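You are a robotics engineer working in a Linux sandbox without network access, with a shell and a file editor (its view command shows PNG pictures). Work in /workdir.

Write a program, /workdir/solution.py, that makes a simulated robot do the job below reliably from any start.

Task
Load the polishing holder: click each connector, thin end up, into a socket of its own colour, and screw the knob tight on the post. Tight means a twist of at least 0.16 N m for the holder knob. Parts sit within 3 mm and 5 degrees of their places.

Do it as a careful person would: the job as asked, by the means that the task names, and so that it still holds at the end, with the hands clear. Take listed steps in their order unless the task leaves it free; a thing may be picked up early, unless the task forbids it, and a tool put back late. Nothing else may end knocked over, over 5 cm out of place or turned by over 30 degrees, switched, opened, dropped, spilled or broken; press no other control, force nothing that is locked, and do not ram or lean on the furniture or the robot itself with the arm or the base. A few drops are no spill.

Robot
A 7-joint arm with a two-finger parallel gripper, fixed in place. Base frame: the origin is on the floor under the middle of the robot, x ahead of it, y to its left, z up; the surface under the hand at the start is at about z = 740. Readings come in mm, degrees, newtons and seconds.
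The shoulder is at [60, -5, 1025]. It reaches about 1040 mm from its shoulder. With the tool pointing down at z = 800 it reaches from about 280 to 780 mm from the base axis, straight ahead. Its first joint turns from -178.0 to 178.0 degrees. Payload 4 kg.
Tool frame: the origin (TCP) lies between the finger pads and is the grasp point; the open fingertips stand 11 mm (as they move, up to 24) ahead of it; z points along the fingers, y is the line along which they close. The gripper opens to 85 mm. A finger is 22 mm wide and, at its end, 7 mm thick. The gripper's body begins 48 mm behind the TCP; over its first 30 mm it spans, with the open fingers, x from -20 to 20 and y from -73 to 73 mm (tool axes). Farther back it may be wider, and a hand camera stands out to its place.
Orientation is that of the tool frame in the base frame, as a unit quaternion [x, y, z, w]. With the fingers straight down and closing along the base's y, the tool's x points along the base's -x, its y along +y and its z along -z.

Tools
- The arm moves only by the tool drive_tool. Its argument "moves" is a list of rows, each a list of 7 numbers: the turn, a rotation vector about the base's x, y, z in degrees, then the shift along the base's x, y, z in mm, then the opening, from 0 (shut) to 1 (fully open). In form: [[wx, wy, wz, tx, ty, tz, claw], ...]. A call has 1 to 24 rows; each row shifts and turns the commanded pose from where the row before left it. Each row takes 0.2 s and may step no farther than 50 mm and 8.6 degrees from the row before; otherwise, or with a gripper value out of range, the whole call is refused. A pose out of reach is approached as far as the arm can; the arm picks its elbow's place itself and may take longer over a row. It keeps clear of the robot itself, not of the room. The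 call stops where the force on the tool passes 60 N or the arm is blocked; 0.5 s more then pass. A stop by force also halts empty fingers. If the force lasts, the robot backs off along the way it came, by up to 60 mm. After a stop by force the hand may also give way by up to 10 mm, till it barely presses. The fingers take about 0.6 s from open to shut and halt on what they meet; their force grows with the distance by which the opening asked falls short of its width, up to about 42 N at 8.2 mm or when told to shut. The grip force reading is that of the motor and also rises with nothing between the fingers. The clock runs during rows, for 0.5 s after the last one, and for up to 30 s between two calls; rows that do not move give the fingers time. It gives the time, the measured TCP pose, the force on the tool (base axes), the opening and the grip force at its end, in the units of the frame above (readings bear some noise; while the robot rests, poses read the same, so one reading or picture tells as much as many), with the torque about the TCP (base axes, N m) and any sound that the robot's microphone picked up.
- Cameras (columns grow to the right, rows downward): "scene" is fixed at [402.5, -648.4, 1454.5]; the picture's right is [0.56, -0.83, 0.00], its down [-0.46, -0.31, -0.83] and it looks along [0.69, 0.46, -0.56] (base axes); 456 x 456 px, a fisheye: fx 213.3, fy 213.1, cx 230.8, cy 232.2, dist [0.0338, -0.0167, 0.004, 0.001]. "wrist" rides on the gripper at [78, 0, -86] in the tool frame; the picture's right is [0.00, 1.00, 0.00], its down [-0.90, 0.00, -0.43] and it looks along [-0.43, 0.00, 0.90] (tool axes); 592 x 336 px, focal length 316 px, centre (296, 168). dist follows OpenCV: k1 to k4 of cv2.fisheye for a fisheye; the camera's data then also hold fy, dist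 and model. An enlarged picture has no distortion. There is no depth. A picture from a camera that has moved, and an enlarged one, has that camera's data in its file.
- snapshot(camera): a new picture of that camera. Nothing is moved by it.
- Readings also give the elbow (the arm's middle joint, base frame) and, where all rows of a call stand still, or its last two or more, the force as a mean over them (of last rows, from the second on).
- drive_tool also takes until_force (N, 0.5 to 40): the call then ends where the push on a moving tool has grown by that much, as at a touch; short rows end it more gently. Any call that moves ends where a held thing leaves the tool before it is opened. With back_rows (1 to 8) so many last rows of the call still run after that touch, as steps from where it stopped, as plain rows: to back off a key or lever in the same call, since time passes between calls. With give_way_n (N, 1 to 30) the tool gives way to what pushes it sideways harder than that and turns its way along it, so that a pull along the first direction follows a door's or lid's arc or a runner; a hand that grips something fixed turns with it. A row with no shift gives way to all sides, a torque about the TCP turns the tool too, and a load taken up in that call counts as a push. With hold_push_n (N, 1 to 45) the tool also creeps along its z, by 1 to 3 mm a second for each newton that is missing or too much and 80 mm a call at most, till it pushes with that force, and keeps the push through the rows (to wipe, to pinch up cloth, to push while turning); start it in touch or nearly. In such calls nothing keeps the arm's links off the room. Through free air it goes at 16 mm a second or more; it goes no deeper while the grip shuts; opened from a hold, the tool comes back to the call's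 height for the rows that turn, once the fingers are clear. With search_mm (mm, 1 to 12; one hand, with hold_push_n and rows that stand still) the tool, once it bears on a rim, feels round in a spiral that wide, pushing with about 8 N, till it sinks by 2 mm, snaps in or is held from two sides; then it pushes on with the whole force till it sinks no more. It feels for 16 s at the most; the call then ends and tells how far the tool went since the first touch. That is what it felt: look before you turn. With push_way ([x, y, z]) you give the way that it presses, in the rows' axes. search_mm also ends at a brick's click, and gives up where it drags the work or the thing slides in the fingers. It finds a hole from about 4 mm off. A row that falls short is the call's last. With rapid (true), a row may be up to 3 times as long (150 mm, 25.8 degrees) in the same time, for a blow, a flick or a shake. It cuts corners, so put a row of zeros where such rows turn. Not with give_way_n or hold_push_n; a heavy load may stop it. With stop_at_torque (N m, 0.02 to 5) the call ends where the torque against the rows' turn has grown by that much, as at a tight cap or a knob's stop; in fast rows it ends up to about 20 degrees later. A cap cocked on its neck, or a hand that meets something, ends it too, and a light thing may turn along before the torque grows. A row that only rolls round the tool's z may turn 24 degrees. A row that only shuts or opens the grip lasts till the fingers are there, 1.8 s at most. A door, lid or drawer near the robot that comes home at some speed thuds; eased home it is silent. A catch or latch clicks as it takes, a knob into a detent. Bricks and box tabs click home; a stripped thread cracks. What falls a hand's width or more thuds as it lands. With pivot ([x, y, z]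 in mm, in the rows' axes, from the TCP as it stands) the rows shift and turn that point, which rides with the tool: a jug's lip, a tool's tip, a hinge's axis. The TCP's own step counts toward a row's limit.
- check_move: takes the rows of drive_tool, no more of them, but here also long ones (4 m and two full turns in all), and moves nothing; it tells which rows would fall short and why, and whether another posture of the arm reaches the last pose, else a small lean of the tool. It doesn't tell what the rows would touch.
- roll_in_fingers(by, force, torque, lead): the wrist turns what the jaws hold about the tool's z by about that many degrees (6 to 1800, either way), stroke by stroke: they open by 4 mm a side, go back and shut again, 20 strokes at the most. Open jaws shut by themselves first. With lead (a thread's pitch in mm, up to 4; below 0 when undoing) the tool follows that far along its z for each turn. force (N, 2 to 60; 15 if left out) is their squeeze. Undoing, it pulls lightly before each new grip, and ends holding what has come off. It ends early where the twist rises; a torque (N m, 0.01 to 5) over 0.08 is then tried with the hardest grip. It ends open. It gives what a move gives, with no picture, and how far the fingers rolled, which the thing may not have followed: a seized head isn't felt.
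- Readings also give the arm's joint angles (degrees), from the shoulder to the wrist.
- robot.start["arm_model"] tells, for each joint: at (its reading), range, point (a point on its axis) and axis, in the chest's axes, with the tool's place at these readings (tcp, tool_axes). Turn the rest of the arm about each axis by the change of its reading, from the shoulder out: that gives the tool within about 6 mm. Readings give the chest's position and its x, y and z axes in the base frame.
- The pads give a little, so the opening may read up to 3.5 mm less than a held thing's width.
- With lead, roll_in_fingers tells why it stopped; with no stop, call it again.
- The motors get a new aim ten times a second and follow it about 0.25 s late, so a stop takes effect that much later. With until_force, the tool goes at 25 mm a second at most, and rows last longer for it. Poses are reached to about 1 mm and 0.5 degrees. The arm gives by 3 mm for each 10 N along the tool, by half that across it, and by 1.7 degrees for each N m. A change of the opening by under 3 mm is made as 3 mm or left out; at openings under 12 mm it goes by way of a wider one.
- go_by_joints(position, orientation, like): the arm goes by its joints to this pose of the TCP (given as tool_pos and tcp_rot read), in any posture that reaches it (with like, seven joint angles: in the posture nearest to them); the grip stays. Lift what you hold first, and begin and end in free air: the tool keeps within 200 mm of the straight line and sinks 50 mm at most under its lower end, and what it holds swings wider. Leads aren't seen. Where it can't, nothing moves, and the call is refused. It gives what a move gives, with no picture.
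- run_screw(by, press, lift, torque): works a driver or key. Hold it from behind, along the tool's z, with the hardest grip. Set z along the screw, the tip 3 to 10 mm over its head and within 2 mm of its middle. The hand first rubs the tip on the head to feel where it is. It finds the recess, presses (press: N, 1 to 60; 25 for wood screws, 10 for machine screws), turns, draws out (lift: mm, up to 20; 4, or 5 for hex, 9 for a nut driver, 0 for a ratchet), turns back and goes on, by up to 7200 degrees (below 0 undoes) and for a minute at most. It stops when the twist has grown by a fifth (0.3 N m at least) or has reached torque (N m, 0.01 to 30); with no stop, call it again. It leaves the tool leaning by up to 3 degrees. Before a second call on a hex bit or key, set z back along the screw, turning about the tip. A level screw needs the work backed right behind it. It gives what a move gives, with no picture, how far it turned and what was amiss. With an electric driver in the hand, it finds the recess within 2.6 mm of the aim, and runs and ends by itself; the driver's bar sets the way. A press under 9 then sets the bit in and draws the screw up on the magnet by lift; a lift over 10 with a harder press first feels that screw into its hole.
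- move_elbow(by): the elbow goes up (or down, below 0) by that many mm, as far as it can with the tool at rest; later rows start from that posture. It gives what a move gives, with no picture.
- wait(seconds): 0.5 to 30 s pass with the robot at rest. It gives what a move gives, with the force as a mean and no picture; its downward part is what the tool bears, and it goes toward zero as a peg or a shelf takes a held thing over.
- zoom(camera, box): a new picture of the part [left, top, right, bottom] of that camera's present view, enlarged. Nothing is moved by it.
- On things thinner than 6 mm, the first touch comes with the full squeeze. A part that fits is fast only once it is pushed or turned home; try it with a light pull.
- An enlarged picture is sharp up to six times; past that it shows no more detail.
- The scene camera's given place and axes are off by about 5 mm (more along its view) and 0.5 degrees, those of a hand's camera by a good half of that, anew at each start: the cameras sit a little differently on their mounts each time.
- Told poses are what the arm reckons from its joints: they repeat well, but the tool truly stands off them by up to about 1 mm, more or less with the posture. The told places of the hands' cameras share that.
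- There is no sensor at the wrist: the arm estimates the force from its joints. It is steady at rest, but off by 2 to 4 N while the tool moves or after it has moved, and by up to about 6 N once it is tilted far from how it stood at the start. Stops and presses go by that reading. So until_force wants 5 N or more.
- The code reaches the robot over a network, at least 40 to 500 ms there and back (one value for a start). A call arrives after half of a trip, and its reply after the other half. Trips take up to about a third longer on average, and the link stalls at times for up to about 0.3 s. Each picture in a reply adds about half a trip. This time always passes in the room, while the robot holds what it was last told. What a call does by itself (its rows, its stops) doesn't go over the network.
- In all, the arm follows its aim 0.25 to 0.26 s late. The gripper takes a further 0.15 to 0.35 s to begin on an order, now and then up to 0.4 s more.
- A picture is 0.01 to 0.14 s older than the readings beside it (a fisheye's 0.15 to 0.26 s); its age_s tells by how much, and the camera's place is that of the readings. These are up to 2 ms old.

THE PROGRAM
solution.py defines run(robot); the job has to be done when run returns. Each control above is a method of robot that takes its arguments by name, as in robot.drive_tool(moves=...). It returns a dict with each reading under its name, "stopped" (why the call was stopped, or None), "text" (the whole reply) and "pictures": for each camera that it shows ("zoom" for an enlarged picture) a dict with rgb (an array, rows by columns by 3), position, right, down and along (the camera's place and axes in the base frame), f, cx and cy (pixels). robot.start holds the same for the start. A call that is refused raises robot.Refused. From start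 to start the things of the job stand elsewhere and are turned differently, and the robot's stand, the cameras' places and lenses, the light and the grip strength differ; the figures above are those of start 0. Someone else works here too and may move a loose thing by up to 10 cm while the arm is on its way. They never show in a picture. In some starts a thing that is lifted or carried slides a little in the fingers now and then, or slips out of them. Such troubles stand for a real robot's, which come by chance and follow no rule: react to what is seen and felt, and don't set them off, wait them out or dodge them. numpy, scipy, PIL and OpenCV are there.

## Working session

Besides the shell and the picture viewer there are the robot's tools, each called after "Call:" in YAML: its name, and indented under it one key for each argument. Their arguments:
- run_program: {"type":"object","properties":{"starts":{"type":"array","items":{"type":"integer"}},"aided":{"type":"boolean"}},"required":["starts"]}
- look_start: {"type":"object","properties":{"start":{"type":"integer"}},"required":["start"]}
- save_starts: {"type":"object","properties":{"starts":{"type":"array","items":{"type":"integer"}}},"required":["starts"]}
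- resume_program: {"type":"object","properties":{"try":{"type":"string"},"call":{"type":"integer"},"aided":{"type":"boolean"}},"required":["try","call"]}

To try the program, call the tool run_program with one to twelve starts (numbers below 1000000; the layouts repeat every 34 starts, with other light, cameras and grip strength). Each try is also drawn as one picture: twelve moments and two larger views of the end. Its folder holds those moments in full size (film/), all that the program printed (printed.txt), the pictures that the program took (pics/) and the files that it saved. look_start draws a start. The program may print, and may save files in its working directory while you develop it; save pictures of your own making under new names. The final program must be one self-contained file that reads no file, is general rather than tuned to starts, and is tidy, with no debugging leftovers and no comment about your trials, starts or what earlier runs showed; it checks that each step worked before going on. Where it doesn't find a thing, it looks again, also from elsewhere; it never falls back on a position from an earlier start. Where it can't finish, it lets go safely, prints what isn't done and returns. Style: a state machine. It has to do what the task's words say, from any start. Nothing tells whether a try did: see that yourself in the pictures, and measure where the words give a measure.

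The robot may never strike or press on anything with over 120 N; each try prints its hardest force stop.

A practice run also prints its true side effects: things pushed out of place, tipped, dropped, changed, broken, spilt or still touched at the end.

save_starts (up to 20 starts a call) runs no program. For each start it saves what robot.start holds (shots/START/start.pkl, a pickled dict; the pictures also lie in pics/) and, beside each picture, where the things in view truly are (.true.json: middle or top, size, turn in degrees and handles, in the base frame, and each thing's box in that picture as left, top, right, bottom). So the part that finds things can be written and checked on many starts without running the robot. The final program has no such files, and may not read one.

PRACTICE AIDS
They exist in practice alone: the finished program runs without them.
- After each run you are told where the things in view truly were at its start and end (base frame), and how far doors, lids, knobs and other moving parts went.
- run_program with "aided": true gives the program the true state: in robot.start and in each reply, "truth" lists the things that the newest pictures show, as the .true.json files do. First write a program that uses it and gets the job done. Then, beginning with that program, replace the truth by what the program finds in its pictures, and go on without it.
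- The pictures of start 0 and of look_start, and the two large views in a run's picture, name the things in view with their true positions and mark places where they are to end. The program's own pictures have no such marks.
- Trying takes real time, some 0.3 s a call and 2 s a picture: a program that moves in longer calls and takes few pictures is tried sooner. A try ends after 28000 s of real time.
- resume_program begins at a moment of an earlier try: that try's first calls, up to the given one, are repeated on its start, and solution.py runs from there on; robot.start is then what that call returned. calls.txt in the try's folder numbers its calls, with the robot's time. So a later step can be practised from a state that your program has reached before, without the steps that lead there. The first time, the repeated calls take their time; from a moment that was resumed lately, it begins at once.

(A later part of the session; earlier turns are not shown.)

```bash
cd /workdir && ls && cat build.sh && wc -l vision.py arm.py job.py && cat vision.py
```

```text
__pycache__
arm.py
arm_v1.py
arm_v2.py
build.sh
core.py
core_v1.py
dev.py
drop.py
dropknob.py
e5.py
exp1.py
exp2.py
exp3.py
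exp4.py
expbase.py
fit_holder.py
fit_rack.py
geo.py
job.py
job_v1.py
job_v2.py
last.sh
lay.py
lg.sh
lib_explore.py
m2.py
mont.py
pics
resume.py
runs
shots
show.py
solution.py
solution_lib.py
start0
state11.pkl
survey.py
t1.py
t2.py
t3.py
t4.py
t5.py
t6.py
t7.py
t8.py
t9.py
t_spot.py
v
vision.py
vision_v1.py
vision_v2.py
#!/bin/bash
cd /workdir; cat vision.py arm.py job.py > solution_lib.py; cat solution_lib.py dev.py "$@" > solution.py; python3 -m py_compile solution.py
  720 vision.py
  163 arm.py
  703 job.py
 1586 total
import functools
import itertools

import cv2
import numpy as np
from scipy import ndimage
from scipy.optimize import least_squares
from scipy.spatial.transform import Rotation

# Sizes in mm. A part's x points away from the robot, its y along the line on
# which the fingers close, its z up.
TABLE_Z = 740.0
RING = 48.0 * np.array([[np.cos(a), np.sin(a), 0.0] for a in np.radians(np.arange(0, 360, 30))])
SOCKET = np.array([6.86, 7.70, 8.72])     # half length, half width, height
HOLDER_PLATE = np.array([66.0, 66.0, 18.0])
HOLDER_FLOOR = HOLDER_PLATE[2]            # socket floors over the table
POST_SHOULDER, POST_TOP = 36.1, 47.0      # over the socket floors
SLOTS = np.array([[0.0, 32.0 * (i - 2.5), 0.0] for i in range(6)])
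POCKET = np.array([7.0, 7.84, 8.7])
RACK_PLATE = np.array([24.75, 97.75, 8.0])
BODY = np.array([3.65, 4.5, 25.2])
BOOT_RADII, CONNECTOR_LENGTH = (3.55, 2.15), 49.3
BOOT_RINGS = np.array([34.4, 38.0, 41.5, 45.1])
KNOB_RADIUS, KNOB_FLUTE, HUB_RADIUS = 15.35, 0.55, 8.0
KNOB_HUB, KNOB_HEIGHT = 14.5, 28.0
THREAD_START, THREAD_PITCH = 43.7, 1.25

FULL_OPENING = 85.0
UPPER_ARM, FOREARM, WRIST_TO_TCP = 421.0, 314.0, 310.0


# ---------------------------------------------------------------- geometry

def turn(axis, degrees):
    return Rotation.from_euler(axis, degrees, degrees=True).as_matrix()


def unit(vector):
    return np.divide(vector, np.linalg.norm(vector))


def slopes(function, x, step=0.3):
    """A function's derivatives, taken over steps wider than a pixel's grain."""
    return np.array([function(x + d) - function(x - d) for d in step * np.eye(len(x))]).T / (2 * step)


def frame(position=(0, 0, 0), rotation=np.eye(3)):
    pose = np.eye(4)
    pose[:3, :3], pose[:3, 3] = rotation, position
    return pose


def twist(step):
    """The pose given by a shift and a rotation vector in degrees."""
    return frame(step[:3], Rotation.from_rotvec(step[3:6], degrees=True).as_matrix())


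def stepped(steps, points):
    """The points as moved by each of several twists."""
    spins = Rotation.from_rotvec(steps[:, 3:], degrees=True).as_matrix()
    return np.einsum('kij,nj->kni', spins, points) + steps[:, None, :3]


def pointing(position, way):
    """A pose whose z lies along way."""
    return frame(position, Rotation.align_vectors([way], [(0, 0, 1)])[0].as_matrix())


def standing(position, yaw):
    return frame(position, turn('z', yaw))


def apply(pose, points):
    return np.asarray(points, float) @ pose[:3, :3].T + pose[:3, 3]


def inverse(pose):
    return np.linalg.inv(pose)


def yaw_of(pose):
    return np.degrees(np.arctan2(-pose[0, 1], pose[1, 1]))


def bearing_of(pose):
    return np.degrees(np.arctan2(pose[1, 3], pose[0, 3]))


def degrees_apart(first, second):
    return abs((first - second + 180) % 360 - 180)


def hand_yaw(tool):
    return np.degrees(np.arctan2(tool[0, 1], -tool[1, 1]))


def difference(start, goal):
    """Shift and rotation vector (degrees) from one pose to another, in base axes."""
    spin = Rotation.from_matrix(goal[:3, :3] @ start[:3, :3].T).as_rotvec(degrees=True)
    return goal[:3, 3] - start[:3, 3], spin


def moved(pose, shift, spin):
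    return frame(pose[:3, 3] + shift, Rotation.from_rotvec(spin, degrees=True).as_matrix() @ pose[:3, :3])


def raised(pose, height):
    return frame((0, 0, height)) @ pose


def hand_axes(yaw, tilt):
    """Fingers down and leaning outward by tilt, with the camera on the outer side."""
    return turn('z', yaw) @ turn('y', -tilt) @ np.diag([1.0, -1.0, -1.0])


def fingertip(opening):
    """How far the fingertips stand ahead of the TCP."""
    return np.sqrt(57.0 ** 2 - (opening / 2 - 5) ** 2) - 32.8


# ------------------------------------------------------------ part outlines

def block(foot, size):
    """Low and high corner of a block with this half length, half width and height."""
    return np.array([foot - size * [1, 1, 0], foot + size])


def block_edges(corners, eye, spacing=3.0, creases=False):
    """Points on a block's outline as seen from eye, each with its edge's direction."""
    faces = np.array([eye < corners[0], eye > corners[1]])
    rows = []
    for axis, a, b in itertools.product(range(3), (0, 1), (0, 1)):
        i, j = (axis + 1) % 3, (axis + 2) % 3
        seen = int(faces[a, i]) + int(faces[b, j])
        if seen == 1 or (seen == 2 and creases):
            low, high = corners[:, axis]
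            count = max(2, int((high - low) / spacing))
            edge = np.zeros((count, 6))
            edge[:, axis] = np.linspace(low + 1.2, high - 1.2, count)
            edge[:, i], edge[:, j], edge[:, 3 + axis] = corners[a, i], corners[b, j], 1
            rows.append(edge)
    return np.vstack(rows)


def arc_edges(radius, height, angles):
    c, s, zero = np.cos(angles), np.sin(angles), 0 * angles
    return np.c_[radius * c, radius * s, zero + height, -s, c, zero]


def connector_blocks(foot):
    return [block(foot, size) for size in (BODY, np.array([3.3, 3.3, 37.0]), np.array([2.5, 2.5, CONNECTOR_LENGTH]))]


def hidden(points, eye, blocks, shrink=0.05):
    """Which points lie behind one of the blocks."""
    blocks = np.array(blocks)
    way = eye - points
    way = np.where(abs(way) < 1e-9, 1e-9, way)[:, None]
    low = (blocks[None, :, 0] + shrink - points[:, None]) / way
    high = (blocks[None, :, 1] - shrink - points[:, None]) / way
    enter, leave = np.minimum(low, high).max(2), np.maximum(low, high).min(2)
    return (leave > np.maximum(enter, 0)).any(1)


def distance_to(points, blocks):
    """How far each point is from the nearest block; below zero inside one."""
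    blocks = np.array(blocks)
    outside = np.maximum(blocks[None, :, 0] - points[:, None], points[:, None] - blocks[None, :, 1])
    return (np.linalg.norm(np.maximum(outside, 0), axis=2) + np.minimum(outside.max(2), 0)).min(1)


def holder_blocks(filled):
    post = np.array([[6.5, 6.5, POST_SHOULDER], [3.8, 3.8, POST_TOP]])
    blocks = [block(place, SOCKET) for place in RING] + [block(np.zeros(3), size) for size in post]
    return blocks + [part for socket in filled for part in connector_blocks(RING[socket])]


def rack_blocks(filled):
    blocks = [block(place, POCKET) for place in SLOTS]
    return blocks + [part for slot in filled for part in connector_blocks(SLOTS[slot])]


def plate_block(size):
    return block(np.array([0, 0, -size[2]]), size)


def knob_blocks():
    return [block(np.zeros(3), np.array([KNOB_RADIUS + KNOB_FLUTE] * 2 + [KNOB_HEIGHT]))]


def holder_outline(eye, filled=()):
    edges = np.vstack([block_edges(block(place, SOCKET), eye) for place in RING])
    return edges[~hidden(edges[:, :3], eye, holder_blocks(filled))]


def rack_outline(eye):
    rim = block_edges(plate_block(RACK_PLATE), eye, spacing=6.0)
    edges = np.vstack([block_edges(block(place, POCKET), eye) for place in SLOTS] + [rim[rim[:, 2] > -0.1]])
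    return edges[~hidden(edges[:, :3], eye, rack_blocks(range(len(SLOTS))))]


def connector_outline(eye):
    body = block_edges(block(np.zeros(3), BODY), eye, spacing=1.0, creases=True)
    heights = np.linspace(BODY[2], CONNECTOR_LENGTH, 9)
    radii = np.linspace(*BOOT_RADII, 9)
    boot = [block(np.array([0, 0, z]), np.array([r, r, 3.0])) for z, r in zip(heights[:-1], radii)]
    side = np.array([-eye[1], eye[0], 0]) / np.hypot(eye[0], eye[1])
    flanks = [[*(sign * r * side + [0, 0, z]), 0, 0, 1]
              for z, r in zip(heights[2:-1], radii[2:-1]) for sign in (-1, 1)]
    tip = arc_edges(radii[-1], heights[-1], np.linspace(0, 2 * np.pi, 16, endpoint=False))
    return np.vstack([body[~hidden(body[:, :3], eye, boot)], flanks, tip])


def held_outline(eye):
    """What shows of a connector between the pads: its bevelled foot and its boot."""
    foot = [[BODY[0], y, 1.5, 0, 1, 0] for y in np.linspace(-3, 3, 12)]
    sides = [[BODY[0] - 0.3, y * (BODY[1] - 0.15), z, 0, 0, 1] for y in (-1, 1) for z in (3.5, 5, 6.5)]
    edges = connector_outline(eye)
    rings = [arc_edges(np.interp(z, (BODY[2], CONNECTOR_LENGTH), BOOT_RADII), z, np.radians([-35, 0, 35]))
             for z in np.r_[BOOT_RINGS - 0.4, BOOT_RINGS + 0.4]]
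    return np.vstack([foot, foot, sides, edges[edges[:, 2] > BODY[2] + 1], *rings])


def knob_outline(eye):
    angles = np.radians(np.arange(0, 360, 3.75))
    radii = KNOB_RADIUS + KNOB_FLUTE * np.cos(12 * angles)
    facing = np.cos(angles) * eye[0] + np.sin(angles) * eye[1] > KNOB_RADIUS
    edges = arc_edges(radii, np.where(facing, KNOB_HUB, KNOB_HEIGHT - 2), angles)
    edges[:, 3:5] = (np.roll(edges[:, :2], -1, 0) - np.roll(edges[:, :2], 1, 0)) / 2
    return edges


class Shape:
    """A loose part, taken as round about its z: its radii by height, and the span that is best to hold."""

    def __init__(self, heights, radii, handle):
        self.heights, self.radii, self.handle = heights, radii, handle
        self.length, self.width = heights[-1], 2 * max(radii)
        levels = np.unique(np.r_[heights, np.arange(2, self.length, 4)])
        angles = np.radians(np.arange(0, 360, 15))
        self.surface = np.vstack([arc_edges(self.radius(level), level, angles)[:, :3] for level in levels])
        self.axis = np.linspace((0, 0, 1), (0, 0, self.length - 1), int(self.length / 2))

    def radius(self, height):
        return np.interp(height, self.heights, self.radii, left=0, right=0)

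    def rim(self, eye):
        """The points of the surface that make its outline as seen from eye."""
        rays = self.surface[:, None] + unit(eye) * np.arange(-40.5, 41)[:, None]
        inside = np.hypot(rays[..., 0], rays[..., 1]) < 0.98 * self.radius(rays[..., 2]) - 0.05
        return self.surface[~inside.any(1)]


CONNECTOR = Shape((0, BODY[2], BODY[2] + 0.1, CONNECTOR_LENGTH), (BODY[1], BODY[1], *BOOT_RADII), (5, BODY[2]))
KNOB = Shape((0, KNOB_HUB - 0.1, KNOB_HUB, KNOB_HEIGHT - 2, KNOB_HEIGHT),
             (HUB_RADIUS, HUB_RADIUS, KNOB_RADIUS, KNOB_RADIUS, KNOB_RADIUS - 2), (KNOB_HUB, KNOB_HEIGHT))


def finger_blocks(opening):
    """Pads, links and knuckles, in the tool frame."""
    tip, inner = fingertip(opening), opening / 2
    blocks = []
    for low, high in (([-11, inner, tip - 45], [11, inner + 6.5, tip]),
                      ([-8, inner, tip - 45], [8, inner + 13, tip - 5]),
                      ([-19, inner, -70], [19, inner + 19, tip - 42]),
                      ([-14, inner, -70], [14, inner + 33, tip - 45]),
                      ([-14, inner, -70], [14, inner + 45, tip - 55]),
                      ([-14, inner, -70], [14, inner + 60, tip - 66])):
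        corners = np.array([low, high], float)
        blocks += [corners, np.sort(corners * [1, -1, 1], axis=0)]
    return blocks


@functools.lru_cache
def hand_points(opening):
    """Points all over the fingers and the camera's housing, in the tool frame."""
    points = []
    for corners in finger_blocks(opening) + [np.array([[35, -25, -105], [100, 25, -70]])]:
        spacing = 4.0 if corners[1, 2] > 0 else 6.0
        lines = [np.linspace(low, high, int(np.ceil((high - low) / spacing)) + 1) for low, high in corners.T]
        grid = np.stack(np.meshgrid(*lines), -1).reshape(-1, 3)
        points.append(grid[(grid[:, None] == corners).any((1, 2))])
    return np.vstack(points)


def behind(points, eye, things, margin=1.0):
    """Which points are hidden by things, each given as a pose and its blocks."""
    covered = np.zeros(len(points), bool)
    for pose, blocks in things:
        covered |= hidden(apply(inverse(pose), points), apply(inverse(pose), eye), blocks, -margin)
    return covered


def gaps(points, things, most=20.0):
    """How far each point is from the nearest thing, as far as that is less than most."""
    distances = np.full(len(points), most)
    for pose, blocks in things:
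        local, blocks = apply(inverse(pose), points), np.array(blocks)
        near = ((blocks[:, 0] < local.max(0, initial=-np.inf) + most) & (blocks[:, 1] > local.min(0, initial=np.inf) - most)).all(1)
        if near.any():
            distances = np.minimum(distances, distance_to(local, blocks[near]))
    return distances


# ------------------------------------------------------------------ pictures

# Colours as (log green/red, log blue/green) under white light.
HUES = {'blue': (0.3, 0.42), 'teal': (0.6, 0.0), 'beige': (-0.01, -0.24),
        'grey': (0.07, -0.04), 'table': (0.27, -0.16)}
COLOURS = ('blue', 'beige', 'teal')


def hue(rgb):
    return np.diff(np.log(np.asarray(rgb, np.float32) + 4), axis=-1)


def name_hues(hues, names=tuple(HUES)):
    distances = np.linalg.norm(hues[..., None, :] - np.array([HUES[name] for name in names]), axis=-1)
    return np.array(names)[distances.argmin(-1)]


class View:
    """A picture from the wrist camera, with the camera's and the hand's pose."""

    def __init__(self, picture, mount_error, tool, opening, cast=(0, 0)):
        self.rgb = np.asarray(picture['rgb'])
        self.smooth = cv2.GaussianBlur(self.rgb.astype(np.float32), (0, 0), 0.9)
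        axes = np.array([picture['right'], picture['down'], picture['along']]).T
        self.told = frame(picture['position'], Rotation.from_matrix(axes).as_matrix())
        self.camera = self.told @ mount_error
        self.focal = picture['f']
        self.centre = np.array([picture['cx'], picture['cy']]) - 0.5
        self.tool, self.opening, self.cast = tool, opening, cast

    @property
    def eye(self):
        return self.camera[:3, 3]

    def project(self, points):
        local = (points - self.eye) @ self.camera[:3, :3]
        return self.focal * local[..., :2] / np.maximum(local[..., 2:], 1.0) + self.centre

    def scale(self, point):
        """Pixels per mm at a point."""
        return self.focal / max(1.0, (point - self.eye) @ self.camera[:3, 2])

    def inside(self, pixels, margin=0.0):
        size = np.array(self.rgb.shape[1::-1])
        return ((pixels >= margin) & (pixels <= size - 1 - margin)).all(-1)

    def behind_hand(self, points, held=()):
        return behind(points, self.eye, [(self.tool, finger_blocks(self.opening)), *held], 1.8)

    def sample(self, pixels, image=None):
        pixels = np.asarray(pixels, np.float32)
        flat = pixels.reshape(-1, pixels.shape[-2], 2)
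        colours = cv2.remap(self.smooth if image is None else image, flat[..., 0], flat[..., 1],
                            cv2.INTER_LINEAR, borderMode=cv2.BORDER_REPLICATE)
< truncated lines 419-486 >
...= self.visible_edges()
            if len(edges) < 12:
                return
            pixels, normals = view.normals(self.pose, edges)
            found, good = view.nearest_edges(pixels, normals, max(2, round(reach * self.scale)))
            self.points, self.found, self.across = edges[good, :3], found[good], normals[good]
            step = least_squares(lambda s: np.r_[self.costs(guess @ twist(s)), s * weight],
                                 step, x_scale=1 / weight, max_nfev=12).x
        self.pose, self.step = guess @ twist(step), step
        self.count = int((abs(self.errors(self.pose)) < max(0.35, 0.7 / self.scale)).sum())
        self.match = self.count / len(edges)
        self.sharpness = np.minimum(view.contrast(*view.normals(self.pose, edges)), 8).mean()

    def visible_edges(self):
        edges = self.outline(apply(inverse(self.pose), self.view.eye))
        points = apply(self.pose, edges[:, :3])
        seen = self.view.inside(self.view.project(points), 3)
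        if self.held is not None:
            seen &= ~self.view.behind_hand(points, self.held)
        return edges[seen]

    def coarse_step(self, search):
        """The step on a grid, given as (axis, range, spacing), that lays the outline on the most contrast."""
        edges = self.visible_edges()
        edges = edges[::max(1, len(edges) // 150)]
        _, normals = self.view.normals(self.pose, edges)
        grids = [np.arange(-span, span + 1e-6, spacing) for _, span, spacing in search]
        steps = np.zeros((np.prod([len(grid) for grid in grids]), 6))
        steps[:, [axis for axis, _, _ in search]] = list(itertools.product(*grids))
        pixels = self.view.project(apply(self.pose, stepped(steps, edges[:, :3])))
        contrast = self.view.contrast(pixels, normals * max(1.0, 0.7 * self.scale))
        return steps[np.minimum(contrast, 30).mean(1).argmax()]

    def errors(self, pose):
        """Distances in mm between the outline at pose and the edges found."""
        return ((self.view.project(apply(pose, self.points)) - self.found) * self.across).sum(1) / self.scale

    def costs(self, pose):
        errors = self.errors(pose) / max(self.EDGE_NOISE, 0.3 / self.scale)
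        return np.sign(errors) * np.sqrt(np.log1p(errors ** 2))


ON_TABLE = np.array([10, 10, 3, 0, 0, 10.0])
LEVEL = np.array([10, 10, 0, 0, 0, 10.0])
NEAR = [(0, 6, 0.75), (1, 6, 0.75)]
ROUGH = [(0, 16, 1), (1, 16, 1), (5, 8, 2)]


def fit_held_connector(view, guess):
    """Looks for the connector where it was gripped, then wherever it may have slid between the pads."""
    def fit_from(shift, pitch):
        return Fit(view, held_outline, guess @ twist([shift, 0, 0, 0, pitch, 0]), np.array([2, 1, 0, 0.7, 3, 0]),
                   [(0, 2, 0.25), (1, 1, 0.25), (3, 1, 1), (4, 2, 0.5)])

    fit = fit_from(0, 0)
    if fit.match > 0.93:
        return fit
    fits = [fit_from(shift, pitch) for shift in range(-12, 13, 4) for pitch in range(-20, 21, 4)]
    return max(fits, key=lambda fit: fit.count * fit.sharpness ** 0.5)


def calibrate(fits):
    """The error of the camera's mount, from fits of one part in several views."""
    mount_spread = np.array([3, 3, 3, 0.3, 0.3, 0.3])
    first = fits[0].pose

    def residuals(x):
        part = first @ standing(x[6:9], x[9])
        arm_errors = x[10:].reshape(-1, 3)
        costs = []
        for fit, arm_error in zip(fits, arm_errors):
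            fit.view.camera = frame(arm_error) @ fit.view.told @ twist(x[:6])
            costs.append(fit.errors(part) / 0.2)
        return np.r_[np.concatenate(costs), x[:6] / mount_spread, x[10:] / 0.2,
                     (part[2, 3] - TABLE_Z - HOLDER_FLOOR) / 0.5]

    x = least_squares(residuals, np.zeros(10 + 3 * len(fits))).x
    x = least_squares(residuals, x, loss='soft_l1').x
    return x[:6], first @ standing(x[6:9], x[9]), abs(x[10:]).max()


class TopView:
    """A picture redrawn as a map of a level plane, for finding parts anywhere in it."""

    CELL = 2.0

    def __init__(self, view, height):
        x, y = np.meshgrid(np.arange(250, 1000, self.CELL), np.arange(-520, 620, self.CELL), indexing='ij')
        self.points = np.stack([x, y, 0 * x + height], -1)
        pixels = view.project(self.points)
        self.seen = view.inside(pixels).astype(np.float32)
        self.seen[self.seen > 0] = ~view.behind_hand(self.points[self.seen > 0])
        rgb = view.sample(pixels)
        hues, light = hue(rgb), np.log(rgb.mean(-1) + 4)
        table = self.seen > 0
        for width in (0.4, 0.2, 0.1):
            table_hue = np.median(hues[table], axis=0)
            table = (self.seen > 0) & (np.linalg.norm(hues - table_hue, axis=-1) < width)
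        self.hues, self.cast = hues, table_hue - HUES['table']
        self.light = light - np.median(light[table])
        self.names = name_hues(hues - self.cast)
        self.table = (np.linalg.norm(hues - table_hue, axis=-1) < 0.13) & (abs(self.light + 0.15) < 0.65)
        self.dark = ~self.table & (self.light < 0.05) & ((self.names == 'grey') | (self.light < -0.8))

    def share(self, feature, region, yaw, reach):
        """For each place, the share of a region around it, turned by yaw, that has a feature."""
        steps = np.arange(-reach, reach + 1e-6, self.CELL)
        grid = np.stack(np.meshgrid(steps, steps, indexing='ij'), -1) @ turn('z', yaw)[:2, :2]
        kernel = region(grid[..., 0], grid[..., 1]).astype(np.float32)
        kernel /= kernel.sum()
        total, seen = (cv2.filter2D(image, -1, kernel, borderType=cv2.BORDER_CONSTANT)
                       for image in (feature * self.seen, self.seen))
        return total / np.maximum(seen, 0.75)

    def peaks(self, score, yaws, least, apart):
        """Poses at which score(yaw) peaks, best first, at least apart along their x or y."""
        scores = np.array([score(yaw) for yaw in yaws])
        best, found = scores.max(0), []
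        while best.max() > least:
            cell = np.unravel_index(best.argmax(), best.shape)
            found.append(standing(self.points[cell], yaws[scores[:, cell[0], cell[1]].argmax()]))
            best[(abs(apply(inverse(found[-1]), self.points)[..., :2]) < apart).all(-1)] = 0
        return found


def spot_holders(view):
    top = TopView(view, TABLE_Z + HOLDER_FLOOR + 5)
    coloured = np.isin(top.names, ('blue', 'teal')) & (top.light > -1.2)

    def sockets(x, y):
        return np.any([np.maximum(abs(x - a), abs(y - b)) < 7 for a, b, _ in RING], axis=0)

    def plate(x, y):
        return (np.maximum(abs(x), abs(y)) < 64) & (abs(x) + abs(y) < 112)

    def around(x, y):
        return abs(np.maximum(abs(x), abs(y)) - 74) < 5

    def score(yaw):
        ring = top.share(coloured, sockets, yaw, 62)
        ring -= top.share(coloured, lambda x, y: plate(x, y) & ~sockets(x, y), yaw, 80)
        shape = top.share(~top.table, plate, yaw, 80) * top.share(top.table, around, yaw, 110)
        return shape * (1 + np.clip(ring, 0, 1))

    return [raised(pose, -5) for pose in top.peaks(score, np.arange(-45, 45, 3.0), 0.55, (100, 100))]


def spot_racks(view):
    top = TopView(view, TABLE_Z + RACK_PLATE[2] - 2)

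    def plate(x, y):
        return (abs(abs(x) - 17) < 6) & (abs(y) < 96)

    def sides(x, y):
        return (abs(abs(x) - 33) < 4) & (abs(y) < 96)

    def ends(x, y):
        return (abs(x) < 24) & (abs(abs(y) - 106) < 5)

    def score(yaw):
        border = 0.7 * top.share(top.table, sides, yaw, 106) + 0.3 * top.share(top.table, ends, yaw, 114)
        return top.share(top.dark, plate, yaw, 102) * border

    return [raised(pose, 2) for pose in top.peaks(score, np.arange(-90, 90, 3.0), 0.35, (45, 150))]


def spot_knobs(view):
    top = TopView(view, TABLE_Z + 21)

    def score(yaw):
        return (top.share(top.dark, lambda x, y: np.hypot(x, y) < 15, yaw, 16) ** 2
                * top.share(top.table, lambda x, y: abs(np.hypot(x, y) - 24) < 4, yaw, 28))

    return [raised(pose, -21) for pose in top.peaks(score, [0.0], 0.3, (25, 25))]


def spot_strays(view, shape, colour, same_colour, things):
    """Patches of a part's colour and about its size that lie on the table or on the things, and are none of them."""
    top = TopView(view, TABLE_Z + 12)
    table, seen = name_hues(top.hues - view.cast) == 'table', top.seen > 0
    patch = (view.sample(view.project(top.points), view.mask(colour, top.points[seen].mean(0)))[..., 0] > 0.5) & seen
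    patch[patch] = ~behind(top.points[patch], view.eye, same_colour, 3.0)
    cores = ndimage.binary_opening(patch, np.ones((int(shape.width / 2 / top.CELL),) * 2))
    labels, count = ndimage.label(ndimage.binary_dilation(cores, iterations=2))
    places = []
    for label in range(1, count + 1):
        points = top.points[patch & (labels == label)]
        if len(points) >= 10 and np.ptp(points, axis=0).max() < 75:
            around = ndimage.binary_dilation(labels == label, iterations=5) & (labels != label) & seen
            if np.mean(table[around] | behind(top.points[around], view.eye, things, 3.0)) > 0.6:
                places.append(points.mean(0))
    return places


def carve(views, masks, near, things):
    """Middle and long axis of the largest space, free of things, that shows in the masks of nearly all views."""
    cell = 1.5
    grid = np.moveaxis(np.mgrid[-66:66:cell, -66:66:cell, 0.5:95:cell], 0, -1) + (*near[:2], TABLE_Z)
    shows = np.array([view.sample(view.project(grid), mask)[..., 0] > 0.5 for view, mask in zip(views, masks)])
    solid = shows.sum(0) >= 3
    points, shows = grid[solid], shows[:, solid]
    seen = np.array([view.inside(view.project(points)) & ~view.behind_hand(points, things) for view in views])
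    agreed = ((shows & seen).sum(0) >= 2) & ((seen & ~shows).sum(0) <= seen.sum(0) // 5)
    solid[solid] = agreed & (gaps(points, things) > 0.5)
    if solid.sum() * cell ** 3 < 300:
        return None
    labels, _ = ndimage.label(ndimage.binary_dilation(solid, iterations=2))
    points = grid[solid & (labels == np.bincount(labels[solid]).argmax())]
    return points.mean(0), np.linalg.svd(points - points.mean(0), full_matrices=False)[2][0]


def fit_stray(views, shape, colour, near, things):
    """The pose of a part that lies or stands anyhow, from its outline in several views."""
    masks = [view.mask(colour, near) for view in views]
    carved = carve(views, masks, near, things)
    if carved is None:
        return None
    fields = [np.float32((ndimage.distance_transform_edt(mask == 0) - ndimage.distance_transform_edt(mask)) / view.scale(near))
              for view, mask in zip(views, masks)]

    def refine(pose, loss):
        """A better pose, and its merit: the share of the outline on the colour's rim, less what is off the colour."""
        rims, count = [], 0
        for view, field in zip(views, fields):
            rim = shape.rim(apply(inverse(pose), view.eye))
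            points, count = apply(pose, rim), count + len(rim)
            seen = view.inside(view.project(points), 2) & ~view.behind_hand(points, things)
            rims += [(view, field, rim[seen])] if seen.any() else []

        def pose_at(x):
            return pose @ twist([*x[:3], *(2 * x[3:]), 0])

        def residuals(x):
            trial = pose_at(x)
            errors = [view.sample(view.project(apply(trial, rim)), field)[:, 0] for view, field, rim in rims]
            return np.concatenate([*errors, [10 * max(0, TABLE_Z - 1 - apply(trial, shape.surface)[:, 2].min())]])

        x = least_squares(residuals, np.zeros(5), lambda x: slopes(residuals, x), loss=loss, f_scale=0.7, max_nfev=10).x
        errors, buried = residuals(x), gaps(apply(pose_at(x), shape.axis), things) < 0
        return (np.sum(abs(errors) < 1) - np.sum(errors > 2)) / max(len(errors), count / 2) - buried.mean(), pose_at(x)

    middle, axis = carved
    seeds = [(sign * axis, along) for sign in (1, -1) for along in (0.2, 0.4, 0.6, 0.8)]
    seeds += [(unit(way), 0.5) for way in itertools.product((-1, 0, 1), repeat=3) if np.count_nonzero(way) in (1, 3)]
    results = [(0, pointing(middle - way * along * shape.length, way)) for way, along in seeds]
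    for loss, kept in (('soft_l1', 10), ('soft_l1', 5), ('cauchy', 3), ('cauchy', 1)):
        results = sorted((refine(pose, loss) for _, pose in results), key=lambda result: -result[0])[:kept]
        log('  merits', np.array([r[0] for r in results])) if kept == 5 else 0
    merit, pose = results[0]
    log('stray fit', round(merit, 2))
    return pose if merit > 0.6 else None


def spot_beds(views):
    """Places with room to lay a part down, its top along their x, and to stand it up; each with how crowded it is."""
    tops = [TopView(view, TABLE_Z) for view in views]
    bare = np.any([top.table & (top.seen > 0) for top in tops], axis=0)
    top = tops[0]
    top.seen[:] = 1
    bare = ndimage.binary_closing(bare, np.ones((3, 3)))

    def room(x, y):
        return (x > -230) & (x < 140) & (abs(y) < 65)

    def margin(x, y):
        return (x > -260) & (x < 170) & (abs(y) < 100)

    beds = []
    for yaw in range(-135, 136, 15):
        crowding = 30 * (1 - top.share(bare, room, yaw, 280)) + 1 - top.share(bare, margin, yaw, 280)
        beds += [(value, standing(place, yaw))
                 for value, place in zip(crowding[::10, ::10].flat, top.points[::10, ::10].reshape(-1, 3)) if value < 1.5]
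    return beds


def stray_grasps(shape, pose, floor):
    """Yields hand poses and openings that get a part between the pads, each with a cost."""
    way, axis, surface = pose[:3, 2], apply(pose, shape.axis), apply(pose, shape.surface[::3])
    firmness = np.where(shape.radius(shape.axis[:, 2]) > 0.49 * shape.width, 2.0, 0.7)
    heading = np.degrees(np.arctan2(way[1], way[0]))
    turns = np.arange(0, 360, 45 if abs(way[2]) > 0.9 else 90)
    yaws = [yaw for yaw in heading + turns if degrees_apart(yaw, bearing_of(pose)) < 140]
    for yaw, tilt, lean, play in itertools.product(yaws, (0, 12, -12, 24, -24), (0, 10, -10), (9, 4)):
        axes, opening = hand_axes(yaw, tilt) @ turn('x', lean), round(shape.width) + play
        dip = 11 * abs(axes[2, 0]) + opening / 2 * abs(axes[2, 1])
        for along, depth in itertools.product(np.arange(-6, shape.length + 3, 3), (7.0, 3.5, 1.5)):
            tip = apply(pose, (0, 0, along)) + (0, 0, dip - depth)
            tip[2] = max(tip[2], floor + 0.7 + dip)
            x, _, z = ((axis - tip) @ axes).T
            hold = firmness @ (np.clip((1 - z) / 4, 0, 1) * np.clip((11 - abs(x)) / 6, 0, 1) * (z > -30))
            x, y, z = ((surface - tip) @ axes).T
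            if hold > 1.5 and not ((abs(x) < 11) & (z < 0) & (abs(y) > opening / 2 - 0.5)).any():
                cost = (40 / hold + 0.1 * abs(tilt) + 0.4 * abs(lean) + 0.3 * (9 - play) + 3 * abs(way @ axes[:, 1])
                        + 0.01 * degrees_apart(yaw, bearing_of(pose)))
                yield cost, frame(tip - axes[:, 2] * fingertip(opening), axes), opening
```

```bash
cd /workdir && cat arm.py && cat dev.py drop.py resume.py dropknob.py lg.sh t7.py
```

```text
# ----------------------------------------------------------------------- arm

class Trouble(Exception):
    """A step did not work."""


class Arm:
    """Moves, pictures and readings; aim is the pose that the arm was last told."""

    POSTURE = [0, 20, 0, 90, 0, 70, 0]

    def __init__(self, robot):
        self.robot = robot
        self.reading = robot.start
        self.aim = self.tool
        self.asked_opening = FULL_OPENING
        self.shoulder = np.add(robot.start['chest position'], robot.start['arm_model']['point'][1])
        self.mount_error, self.cast = np.eye(4), np.zeros(2)
        self.lens = View(robot.start['pictures']['wrist'], np.eye(4), self.tool, FULL_OPENING)
        self.mount = inverse(self.tool) @ self.lens.told

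    @property
    def tool(self):
        return frame(self.reading['tool_pos'], Rotation.from_quat(self.reading['tcp_rot']).as_matrix())

    @property
    def opening(self):
        return self.reading['grip_width']

    @property
    def force(self):
        return np.array(self.reading.get('mean force', self.reading['ft_force']), float)

    @property
    def torque(self):
        return self.reading['wrist_torque'][2]

    def heard(self, *sounds):
        lines = [line for line in self.reading['text'].split('\n') if line.startswith('heard')]
        return any(sound in line for sound in sounds for line in lines)

    def strain(self, pose):
        """Zero for an easy pose; grows with the arm stretched or folded and its wrist straight or bent hard."""
        wrist = apply(pose, (0, 0, -WRIST_TO_TCP)) - self.shoulder
        reach = np.linalg.norm(wrist)
        fold = np.arccos(np.clip((FOREARM ** 2 + reach ** 2 - UPPER_ARM ** 2) / (2 * FOREARM * reach), -1, 1))
        forearm = (turn('z', np.degrees(np.arctan2(wrist[1], wrist[0])))
                   @ turn('y', np.degrees(fold - np.arcsin(wrist[2] / reach))))
        along, across, up = pose[:3, 2] @ forearm
        bend = np.degrees(np.arccos(along)) * (-1 if up > abs(across) else 1)
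        return 3 * max(0, reach - 705, 310 - reach) + 2 * max(0, 22 - bend, bend - 105)

    def easiest_tilt(self, poses_at, tilts, liked):
        return min(tilts, key=lambda tilt: abs(tilt - liked) + sum(map(self.strain, poses_at(tilt))))

    def row(self, shift=(0, 0, 0), spin=(0, 0, 0)):
        return [float(v) for v in (*spin, *shift, self.asked_opening / FULL_OPENING)]

    def line(self, shift, spin=(0, 0, 0), stride=45.0):
        count = int(np.ceil(max(np.linalg.norm(shift) / stride, np.linalg.norm(spin) / 8.4, 1)))
        return [self.row(np.divide(shift, count), np.divide(spin, count))] * count

    def drive(self, rows, **options):
        """Runs rows, in the 0.1 mm steps that the robot takes; returns why they were stopped, if they were."""
        rows = np.array(rows)
        rows[:, 3:6] = np.diff(np.round(np.cumsum(rows[:, 3:6], axis=0), 1), axis=0, prepend=0)
        for first in range(0, len(rows), 24):
            batch = rows[first:first + 24]
            self.reading = self.robot.drive_tool(moves=batch.tolist(), **options)
            if self.reading['stopped']:
                self.aim = self.tool
                break
            for row in batch:
                self.aim = moved(self.aim, row[3:6], row[:3])
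        return self.reading['stopped']

    def touch_down(self, depth):
        """Straight down till something is touched, by this much at most."""
        start = self.aim
        touched = self.drive(self.line((0, 0, -depth), stride=2), until_force=5)
        if touched:
            self.aim = raised(start, self.tool[2, 3] - start[2, 3])
        return touched

    def unload(self):
        """Takes back the part of the way that the arm has given instead of gone."""
        self.drive(self.line(*difference(self.aim, self.tool)) + [self.row()] * 2)

    def steady_torque(self):
        torques = []
        for _ in range(4):
            self.drive([self.row()])
            torques.append(self.torque)
        return np.mean(torques)

    def go(self, *poses, stride=45.0, **options):
        """Through free air, by straight lines through the poses."""
        for _ in range(2):
            rows, start = [], self.aim
            for pose in poses:
                rows += self.line(*difference(start, pose), stride) + [self.row()]
                start = pose
            stopped = self.drive(rows + [self.row()], **options)
            if stopped:
                raise Trouble(stopped)
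            shift, spin = difference(self.aim, self.tool)
            if np.linalg.norm(shift) < 3 and np.linalg.norm(spin) < 2:
                self.aim = moved(self.aim, 0.3 * shift, 0.3 * spin)
                return
            self.aim, poses = self.tool, poses[-1:]
        raise Trouble('a pose is out of reach')

    def rise(self, height):
        """Straight up, if the TCP is lower than this."""
        if self.aim[2, 3] < height - 1:
            self.go(raised(self.aim, height - self.aim[2, 3]))

    def travel(self, pose, height):
        """Up to a height, across, and down to pose; the hand never turns by way of its back."""
        start, end = (raised(end, max(0, height - end[2, 3])) for end in (self.aim, pose))
        yaws = hand_yaw(start), hand_yaw(end)
        halfway = frame((start[:3, 3] + end[:3, 3]) / 2, hand_axes(np.mean(yaws), 10))
        self.go(start, *([halfway] if abs(yaws[1] - yaws[0]) > 120 else []), end, pose)

    def take_posture(self, pose):
        self.reading = self.robot.go_by_joints(position=pose[:3, 3].tolist(), like=self.POSTURE,
                                               orientation=Rotation.from_matrix(pose[:3, :3]).as_quat().tolist())
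        self.aim = self.tool

    def grip(self, opening):
        self.asked_opening = opening
        self.drive([self.row()] * 3)
        return self.opening

    def look(self, point=None, zoom=1.0):
        """A picture from the wrist, enlarged about a point if one is given."""
        if point is None:
            picture = self.robot.snapshot(camera='wrist')['pictures']['wrist']
        else:
            self.lens.camera = self.tool @ self.mount @ self.mount_error
            size = np.array(self.lens.rgb.shape[1::-1], float)
            half = size / zoom / 2
            middle = np.clip(self.lens.project(np.asarray(point)), half, size - half)
            box = [float(v) for v in (*(middle - half), *(middle + half))]
            picture = self.robot.zoom(camera='wrist', box=box)['pictures']['zoom']
        return View(picture, self.mount_error, self.tool, self.opening, self.cast)

    def viewpoint(self, point, yaw, tilt, distance):
        """The tool pose from which the camera looks at a point, with a tilt near the one asked."""
        def pose_at(tilt):
            axes = hand_axes(yaw, tilt)
            return frame(point - axes @ apply(self.mount, (0, 0, distance)), axes)

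        return pose_at(self.easiest_tilt(lambda t: [pose_at(t)], range(0, 56, 2), tilt))


def grasp_in_part(height, tilt, width):
    """The tool's pose in the frame of a part; the fingertips reach down to this height on it."""
    axes = hand_axes(0, tilt)
    middle = np.array([0, 0, height + 11 * np.sin(np.radians(abs(tilt)))])
    return frame(middle - axes[:, 2] * fingertip(width), axes)




np.set_printoptions(precision=2, suppress=True, linewidth=200)
import time as _time
def _fmt(v):
    if isinstance(v, Fit): return f'[#{v.id} {_fmt(v.pose)} m{v.match:.2f} n{v.count}]'
    if isinstance(v, np.ndarray) and v.shape == (4, 4): return '(%.1f %.1f %.1f y%.1f)' % (*v[:3, 3], yaw_of(v))
    if isinstance(v, (list, tuple)) and v and all(isinstance(k, str) or k is None for k in v): return ''.join((k or '-')[:2].title() for k in v)
    if isinstance(v, list) and v and isinstance(v[0], float): return str([int(k) for k in v])
    return str(v)
_LOG = open('log.txt', 'w')
def log(*a):
    _LOG.write(' '.join(_fmt(v) for v in a) + '\n'); _LOG.flush()
def truth(arm, name):
    return [(t['centre'], t['yaw'], t['tilt']) for t in arm.robot.snapshot(camera='wrist').get('truth', []) if name in t['name']]
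import pickle as _pickle
_KEEP = open('fits.pkl', 'wb'); _N = [0]
_fit_init = Fit.__init__
def _init(self, view, outline, guess, freedom, search=(), held=None):
    _fit_init(self, view, outline, guess, freedom, search, held)
    self.id = _N[0]; _N[0] += 1
    e = self.visible_edges()
    _pickle.dump(dict(id=self.id, kind=getattr(outline, '__name__', ''), jpg=cv2.imencode('.png', view.rgb)[1], told=view.told, camera=view.camera, focal=view.focal, centre=view.centre,
                      tool=view.tool, opening=view.opening, cast=view.cast, guess=guess, pose=self.pose, match=self.match, held=held,
                      model=view.project(apply(self.pose, e[:, :3])), found=getattr(self, 'found', np.zeros((0, 2)))), _KEEP); _KEEP.flush()
Fit.__init__ = _init
class _Spy:
    def __init__(s, r): s.r, s.truth = r, r.start.get('truth', [])
    def __getattr__(s, k):
        f = getattr(s.r, k)
        if k not in ('zoom', 'snapshot'): return f
        def g(**kw):
            out = f(**kw); s.truth = out.get('truth', []); return out
        return g
_arm_init = Arm.__init__
def _ai(self, robot): _arm_init(self, _Spy(robot))
Arm.__init__ = _ai
def true_near(arm, pose, name, lift=24.6):
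    T = [t for t in arm.robot.truth if name in t['name']]
    if not T: return ''
    t = min(T, key=lambda t: np.linalg.norm(t['centre'] - apply(pose, (0, 0, lift))))
    return f"true {apply(inverse(pose), t['centre']) - (0, 0, lift)} tilt {t['tilt']}"
_K = [0]
def keep(tag, *a):
    _K[0] += 1
    def small(v):
        if isinstance(v, list) and v and isinstance(v[0], View): return [small(k) for k in v]
        if isinstance(v, View): return dict(id=0, match=0, jpg=cv2.imencode('.png', v.rgb)[1], **{k: getattr(v, k) for k in ('told', 'camera', 'focal', 'centre', 'tool', 'opening', 'cast')})
        return v
    _pickle.dump([small(v) for v in a], open(f'{tag}{_K[0]}.pkl', 'wb')); log('kept', f'{tag}{_K[0]}')
# practice only: lets go of chosen connectors on the way, to exercise the rescue
DROPS = {1: 0.5, 5: 0.9, 9: 1.0}
_carry = Job.carry; _done = set()
def _c(self, place):
    n = len(self.filled)
    if self.shape is CONNECTOR and self.well_held and n in DROPS and n not in _done:
        _done.add(n); a = self.arm
        goal = raised(place, FOOT_CLEAR - place[2, 3]) @ inverse(self.in_hand); up = raised(a.aim, goal[2, 3] - a.aim[2, 3])
        rows = a.line(*difference(a.aim, up)) + [a.row()]; across = a.line(*difference(up, goal)) + [a.row()] * 3
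        k = max(0, int(round(DROPS[n] * (len(across) - 3))) - 1)
        rows += across[:k] + [r[:6] + [0.2] for r in across[k:]]
        a.drive(rows + [a.row()] * 3); log('DROPPED', n, [t for t in truth(a, 'connector') if t[2] > 5])
        raise Trouble('dropped')
    _carry(self, place)
Job.carry = _c
# practice only: begin with all connectors in
_run = run
class _R:
    def __init__(s, r):
        s.r = r; s.start = dict(r.wait(seconds=0.5)); s.start['pictures'] = r.snapshot(camera='wrist')['pictures']; s.start.update({'arm_model': {'point': [0, [63.8, -3.8, 0]]}, 'chest position': [0, 0, 1025]})
    def __getattr__(s, k): return getattr(s.r, k)
_ji = Job.__init__
def _j(self, robot): _ji(self, robot); self.filled = set(range(12))
Job.__init__ = _j
def run(robot): _run(_R(robot))
# practice only: lets go of the knob on the way
KDROPS = [0.8, 0.9, 0.5, 0.72]
_carry2 = Job.carry
def _c2(self, place):
    if self.shape is KNOB and KDROPS:
        f = KDROPS.pop(0); a = self.arm
        goal = raised(place, FOOT_CLEAR - place[2, 3]) @ inverse(self.in_hand); up = raised(a.aim, goal[2, 3] - a.aim[2, 3])
        rows = a.line(*difference(a.aim, up)) + [a.row()]; across = a.line(*difference(up, goal)) + [a.row()] * 3
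        k = max(0, int(round(f * (len(across) - 3))) - 2)
        rows += across[:k] + [r[:6] + [0.6] for r in across[k:]]
        a.drive(rows + [a.row()[:6] + [0.6]] * 2); a.asked_opening = 60; a.go(raised(a.aim, 40)); a.grip(0); log('DROPPED', truth(a, 'knob'))
        raise Trouble('dropped')
    _carry2(self, place)
Job.carry = _c2
#!/bin/bash
# lg.sh run start : log without the routine lines
for d in /workdir/runs/$(printf %03d $1)_start${2:-*}; do echo "== $d"; grep -v '^ hover\|^ push True\|^ holder.*m0.[89]\|^ holder.*m1\|^pick [bt]\|^rack\|^check\|^cast\|^holder?\|^mount\|^BlTe\|^knob\|^kept\|^inspect set()' $d/log.txt | cut -c1-${3:-190}; done
from t3 import *
import solution_lib as S,time
np.set_printoptions(precision=2,suppress=True,linewidth=200)
S.log=lambda *a: print(*[x[:3,3] if isinstance(x,np.ndarray) and x.shape==(4,4) else x for x in a]) if a[0]=='grasp' else None
class A(Arm):
    def __init__(s): s.shoulder=np.array([60,-5,1025.])
for f in sys.argv[1:]:
    V,col,place,things,T=loadc(f); sh=KNOB if col in('knob','black') else CONNECTOR
    r=fit_stray(V,sh,'black' if sh is KNOB else col,place,things); t=time.time()
    j=Job.__new__(Job); j.arm=A(); j.holder=things[0][0]; j.things=lambda: things; j.tried_grasps=[]; j.shape=sh; j.stray=r
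    print(f,r[:3,3],r[:3,2],len(list(stray_grasps(sh,r,740))))
    g,o=j.stray_grasp(); print('   tip',apply(inverse(r)@g,(0,0,fingertip(o))),time.time()-t)
```

```bash
cd /workdir && sed -n 330,425p vision.py
```

```text
        self.camera = self.told @ mount_error
        self.focal = picture['f']
        self.centre = np.array([picture['cx'], picture['cy']]) - 0.5
        self.tool, self.opening, self.cast = tool, opening, cast

    @property
    def eye(self):
        return self.camera[:3, 3]

    def project(self, points):
        local = (points - self.eye) @ self.camera[:3, :3]
        return self.focal * local[..., :2] / np.maximum(local[..., 2:], 1.0) + self.centre

    def scale(self, point):
        """Pixels per mm at a point."""
        return self.focal / max(1.0, (point - self.eye) @ self.camera[:3, 2])

    def inside(self, pixels, margin=0.0):
        size = np.array(self.rgb.shape[1::-1])
        return ((pixels >= margin) & (pixels <= size - 1 - margin)).all(-1)

    def behind_hand(self, points, held=()):
        return behind(points, self.eye, [(self.tool, finger_blocks(self.opening)), *held], 1.8)

    def sample(self, pixels, image=None):
        pixels = np.asarray(pixels, np.float32)
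        flat = pixels.reshape(-1, pixels.shape[-2], 2)
        colours = cv2.remap(self.smooth if image is None else image, flat[..., 0], flat[..., 1],
                            cv2.INTER_LINEAR, borderMode=cv2.BORDER_REPLICATE)
        return colours.reshape(*pixels.shape[:-1], -1)

    def colour(self, points, names=tuple(HUES), held=()):
        """The colour that most of the points show; None if they can't be seen."""
        pixels = self.project(points)
        seen = self.inside(pixels, 2)
        if held is not None:
            seen &= ~self.behind_hand(points, held)
        if seen.mean() < 0.5:
            return None
        return str(name_hues(np.median(hue(self.sample(pixels[seen])), axis=0) - self.cast, names))

    def mask(self, colour, near):
        """Where a colour or black shows, without specks and with a boot's rings filled in."""
        names, light = name_hues(hue(self.smooth) - self.cast), self.smooth.mean(-1)
        if colour == 'black':
            mask = (names == 'grey') & (light < np.median(light[names == 'table'] if (names == 'table').any() else light))
        else:
            mask = (names == colour) & (light < 240)
        kernel = np.ones((2 * round(0.5 * self.scale(near)) + 1,) * 2, np.uint8)
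        mask = cv2.morphologyEx(mask.astype(np.float32), cv2.MORPH_CLOSE, kernel)
        return cv2.morphologyEx(mask, cv2.MORPH_OPEN, kernel)

    def normals(self, pose, edges):
        """Where the edges of a part at pose appear, and the way across them."""
        pixels = self.project(apply(pose, edges[:, :3]))
        along = self.project(apply(pose, edges[:, :3] + 0.1 * edges[:, 3:])) - pixels
        along /= np.linalg.norm(along, axis=1, keepdims=True) + 1e-9
        return pixels, along[:, ::-1] * [-1, 1]

    def contrast(self, pixels, normals):
        """Colour change per pixel across the edges."""
        return np.linalg.norm(self.sample(pixels + 0.5 * normals) - self.sample(pixels - 0.5 * normals), axis=-1)

    def nearest_edges(self, pixels, normals, reach):
        """The strongest edge within reach along each normal, and whether there is one."""
        steps = np.arange(-reach, reach + 0.01, 0.5)
        line = pixels[:, None] + normals[:, None] * steps[:, None]
        along = (normals[:, ::-1] * [1, -1])[:, None]
        change = sum(self.contrast(line + k * along, normals[:, None]) for k in (-1, 0, 1)) / 3
        before, here, after = change[:, :-2], change[:, 1:-1], change[:, 2:]
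        peaks = here * (here >= before) * (here >= after) * (1 - 0.5 * (steps[1:-1] / reach) ** 2)
        pick = np.arange(len(pixels)), peaks.argmax(1)
        curve = np.minimum(before[pick] - 2 * here[pick] + after[pick], -1e-6)
        offset = steps[1:-1][pick[1]] + np.clip(0.25 * (before[pick] - after[pick]) / curve, -0.5, 0.5)
        return pixels + normals * offset[:, None], (peaks[pick] > 2.5) & self.inside(pixels, 2)


class Fit:
    """A part's outline, matched to the edges in a view.

    freedom holds the expected error of the guess along and about the part's
    axes (mm, degrees); search is how far off it may be along them.
    """

    EDGE_NOISE = 0.15

    def __init__(self, view, outline, guess, freedom, search=(), held=None):
        self.view, self.outline, self.held = view, outline, held
        self.pose, self.match, self.count, self.sharpness = guess, 0.0, 0, 0.0
        self.scale = view.scale(guess[:3, 3])
        if len(self.visible_edges()) < 12:
            return
        step = self.coarse_step(search) if search else np.zeros(6)
        weight = 1 / np.maximum(freedom, 1e-3)
        for reach in (1.5, 1.0, 0.7, 0.5):
            self.pose = guess @ twist(step)
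```

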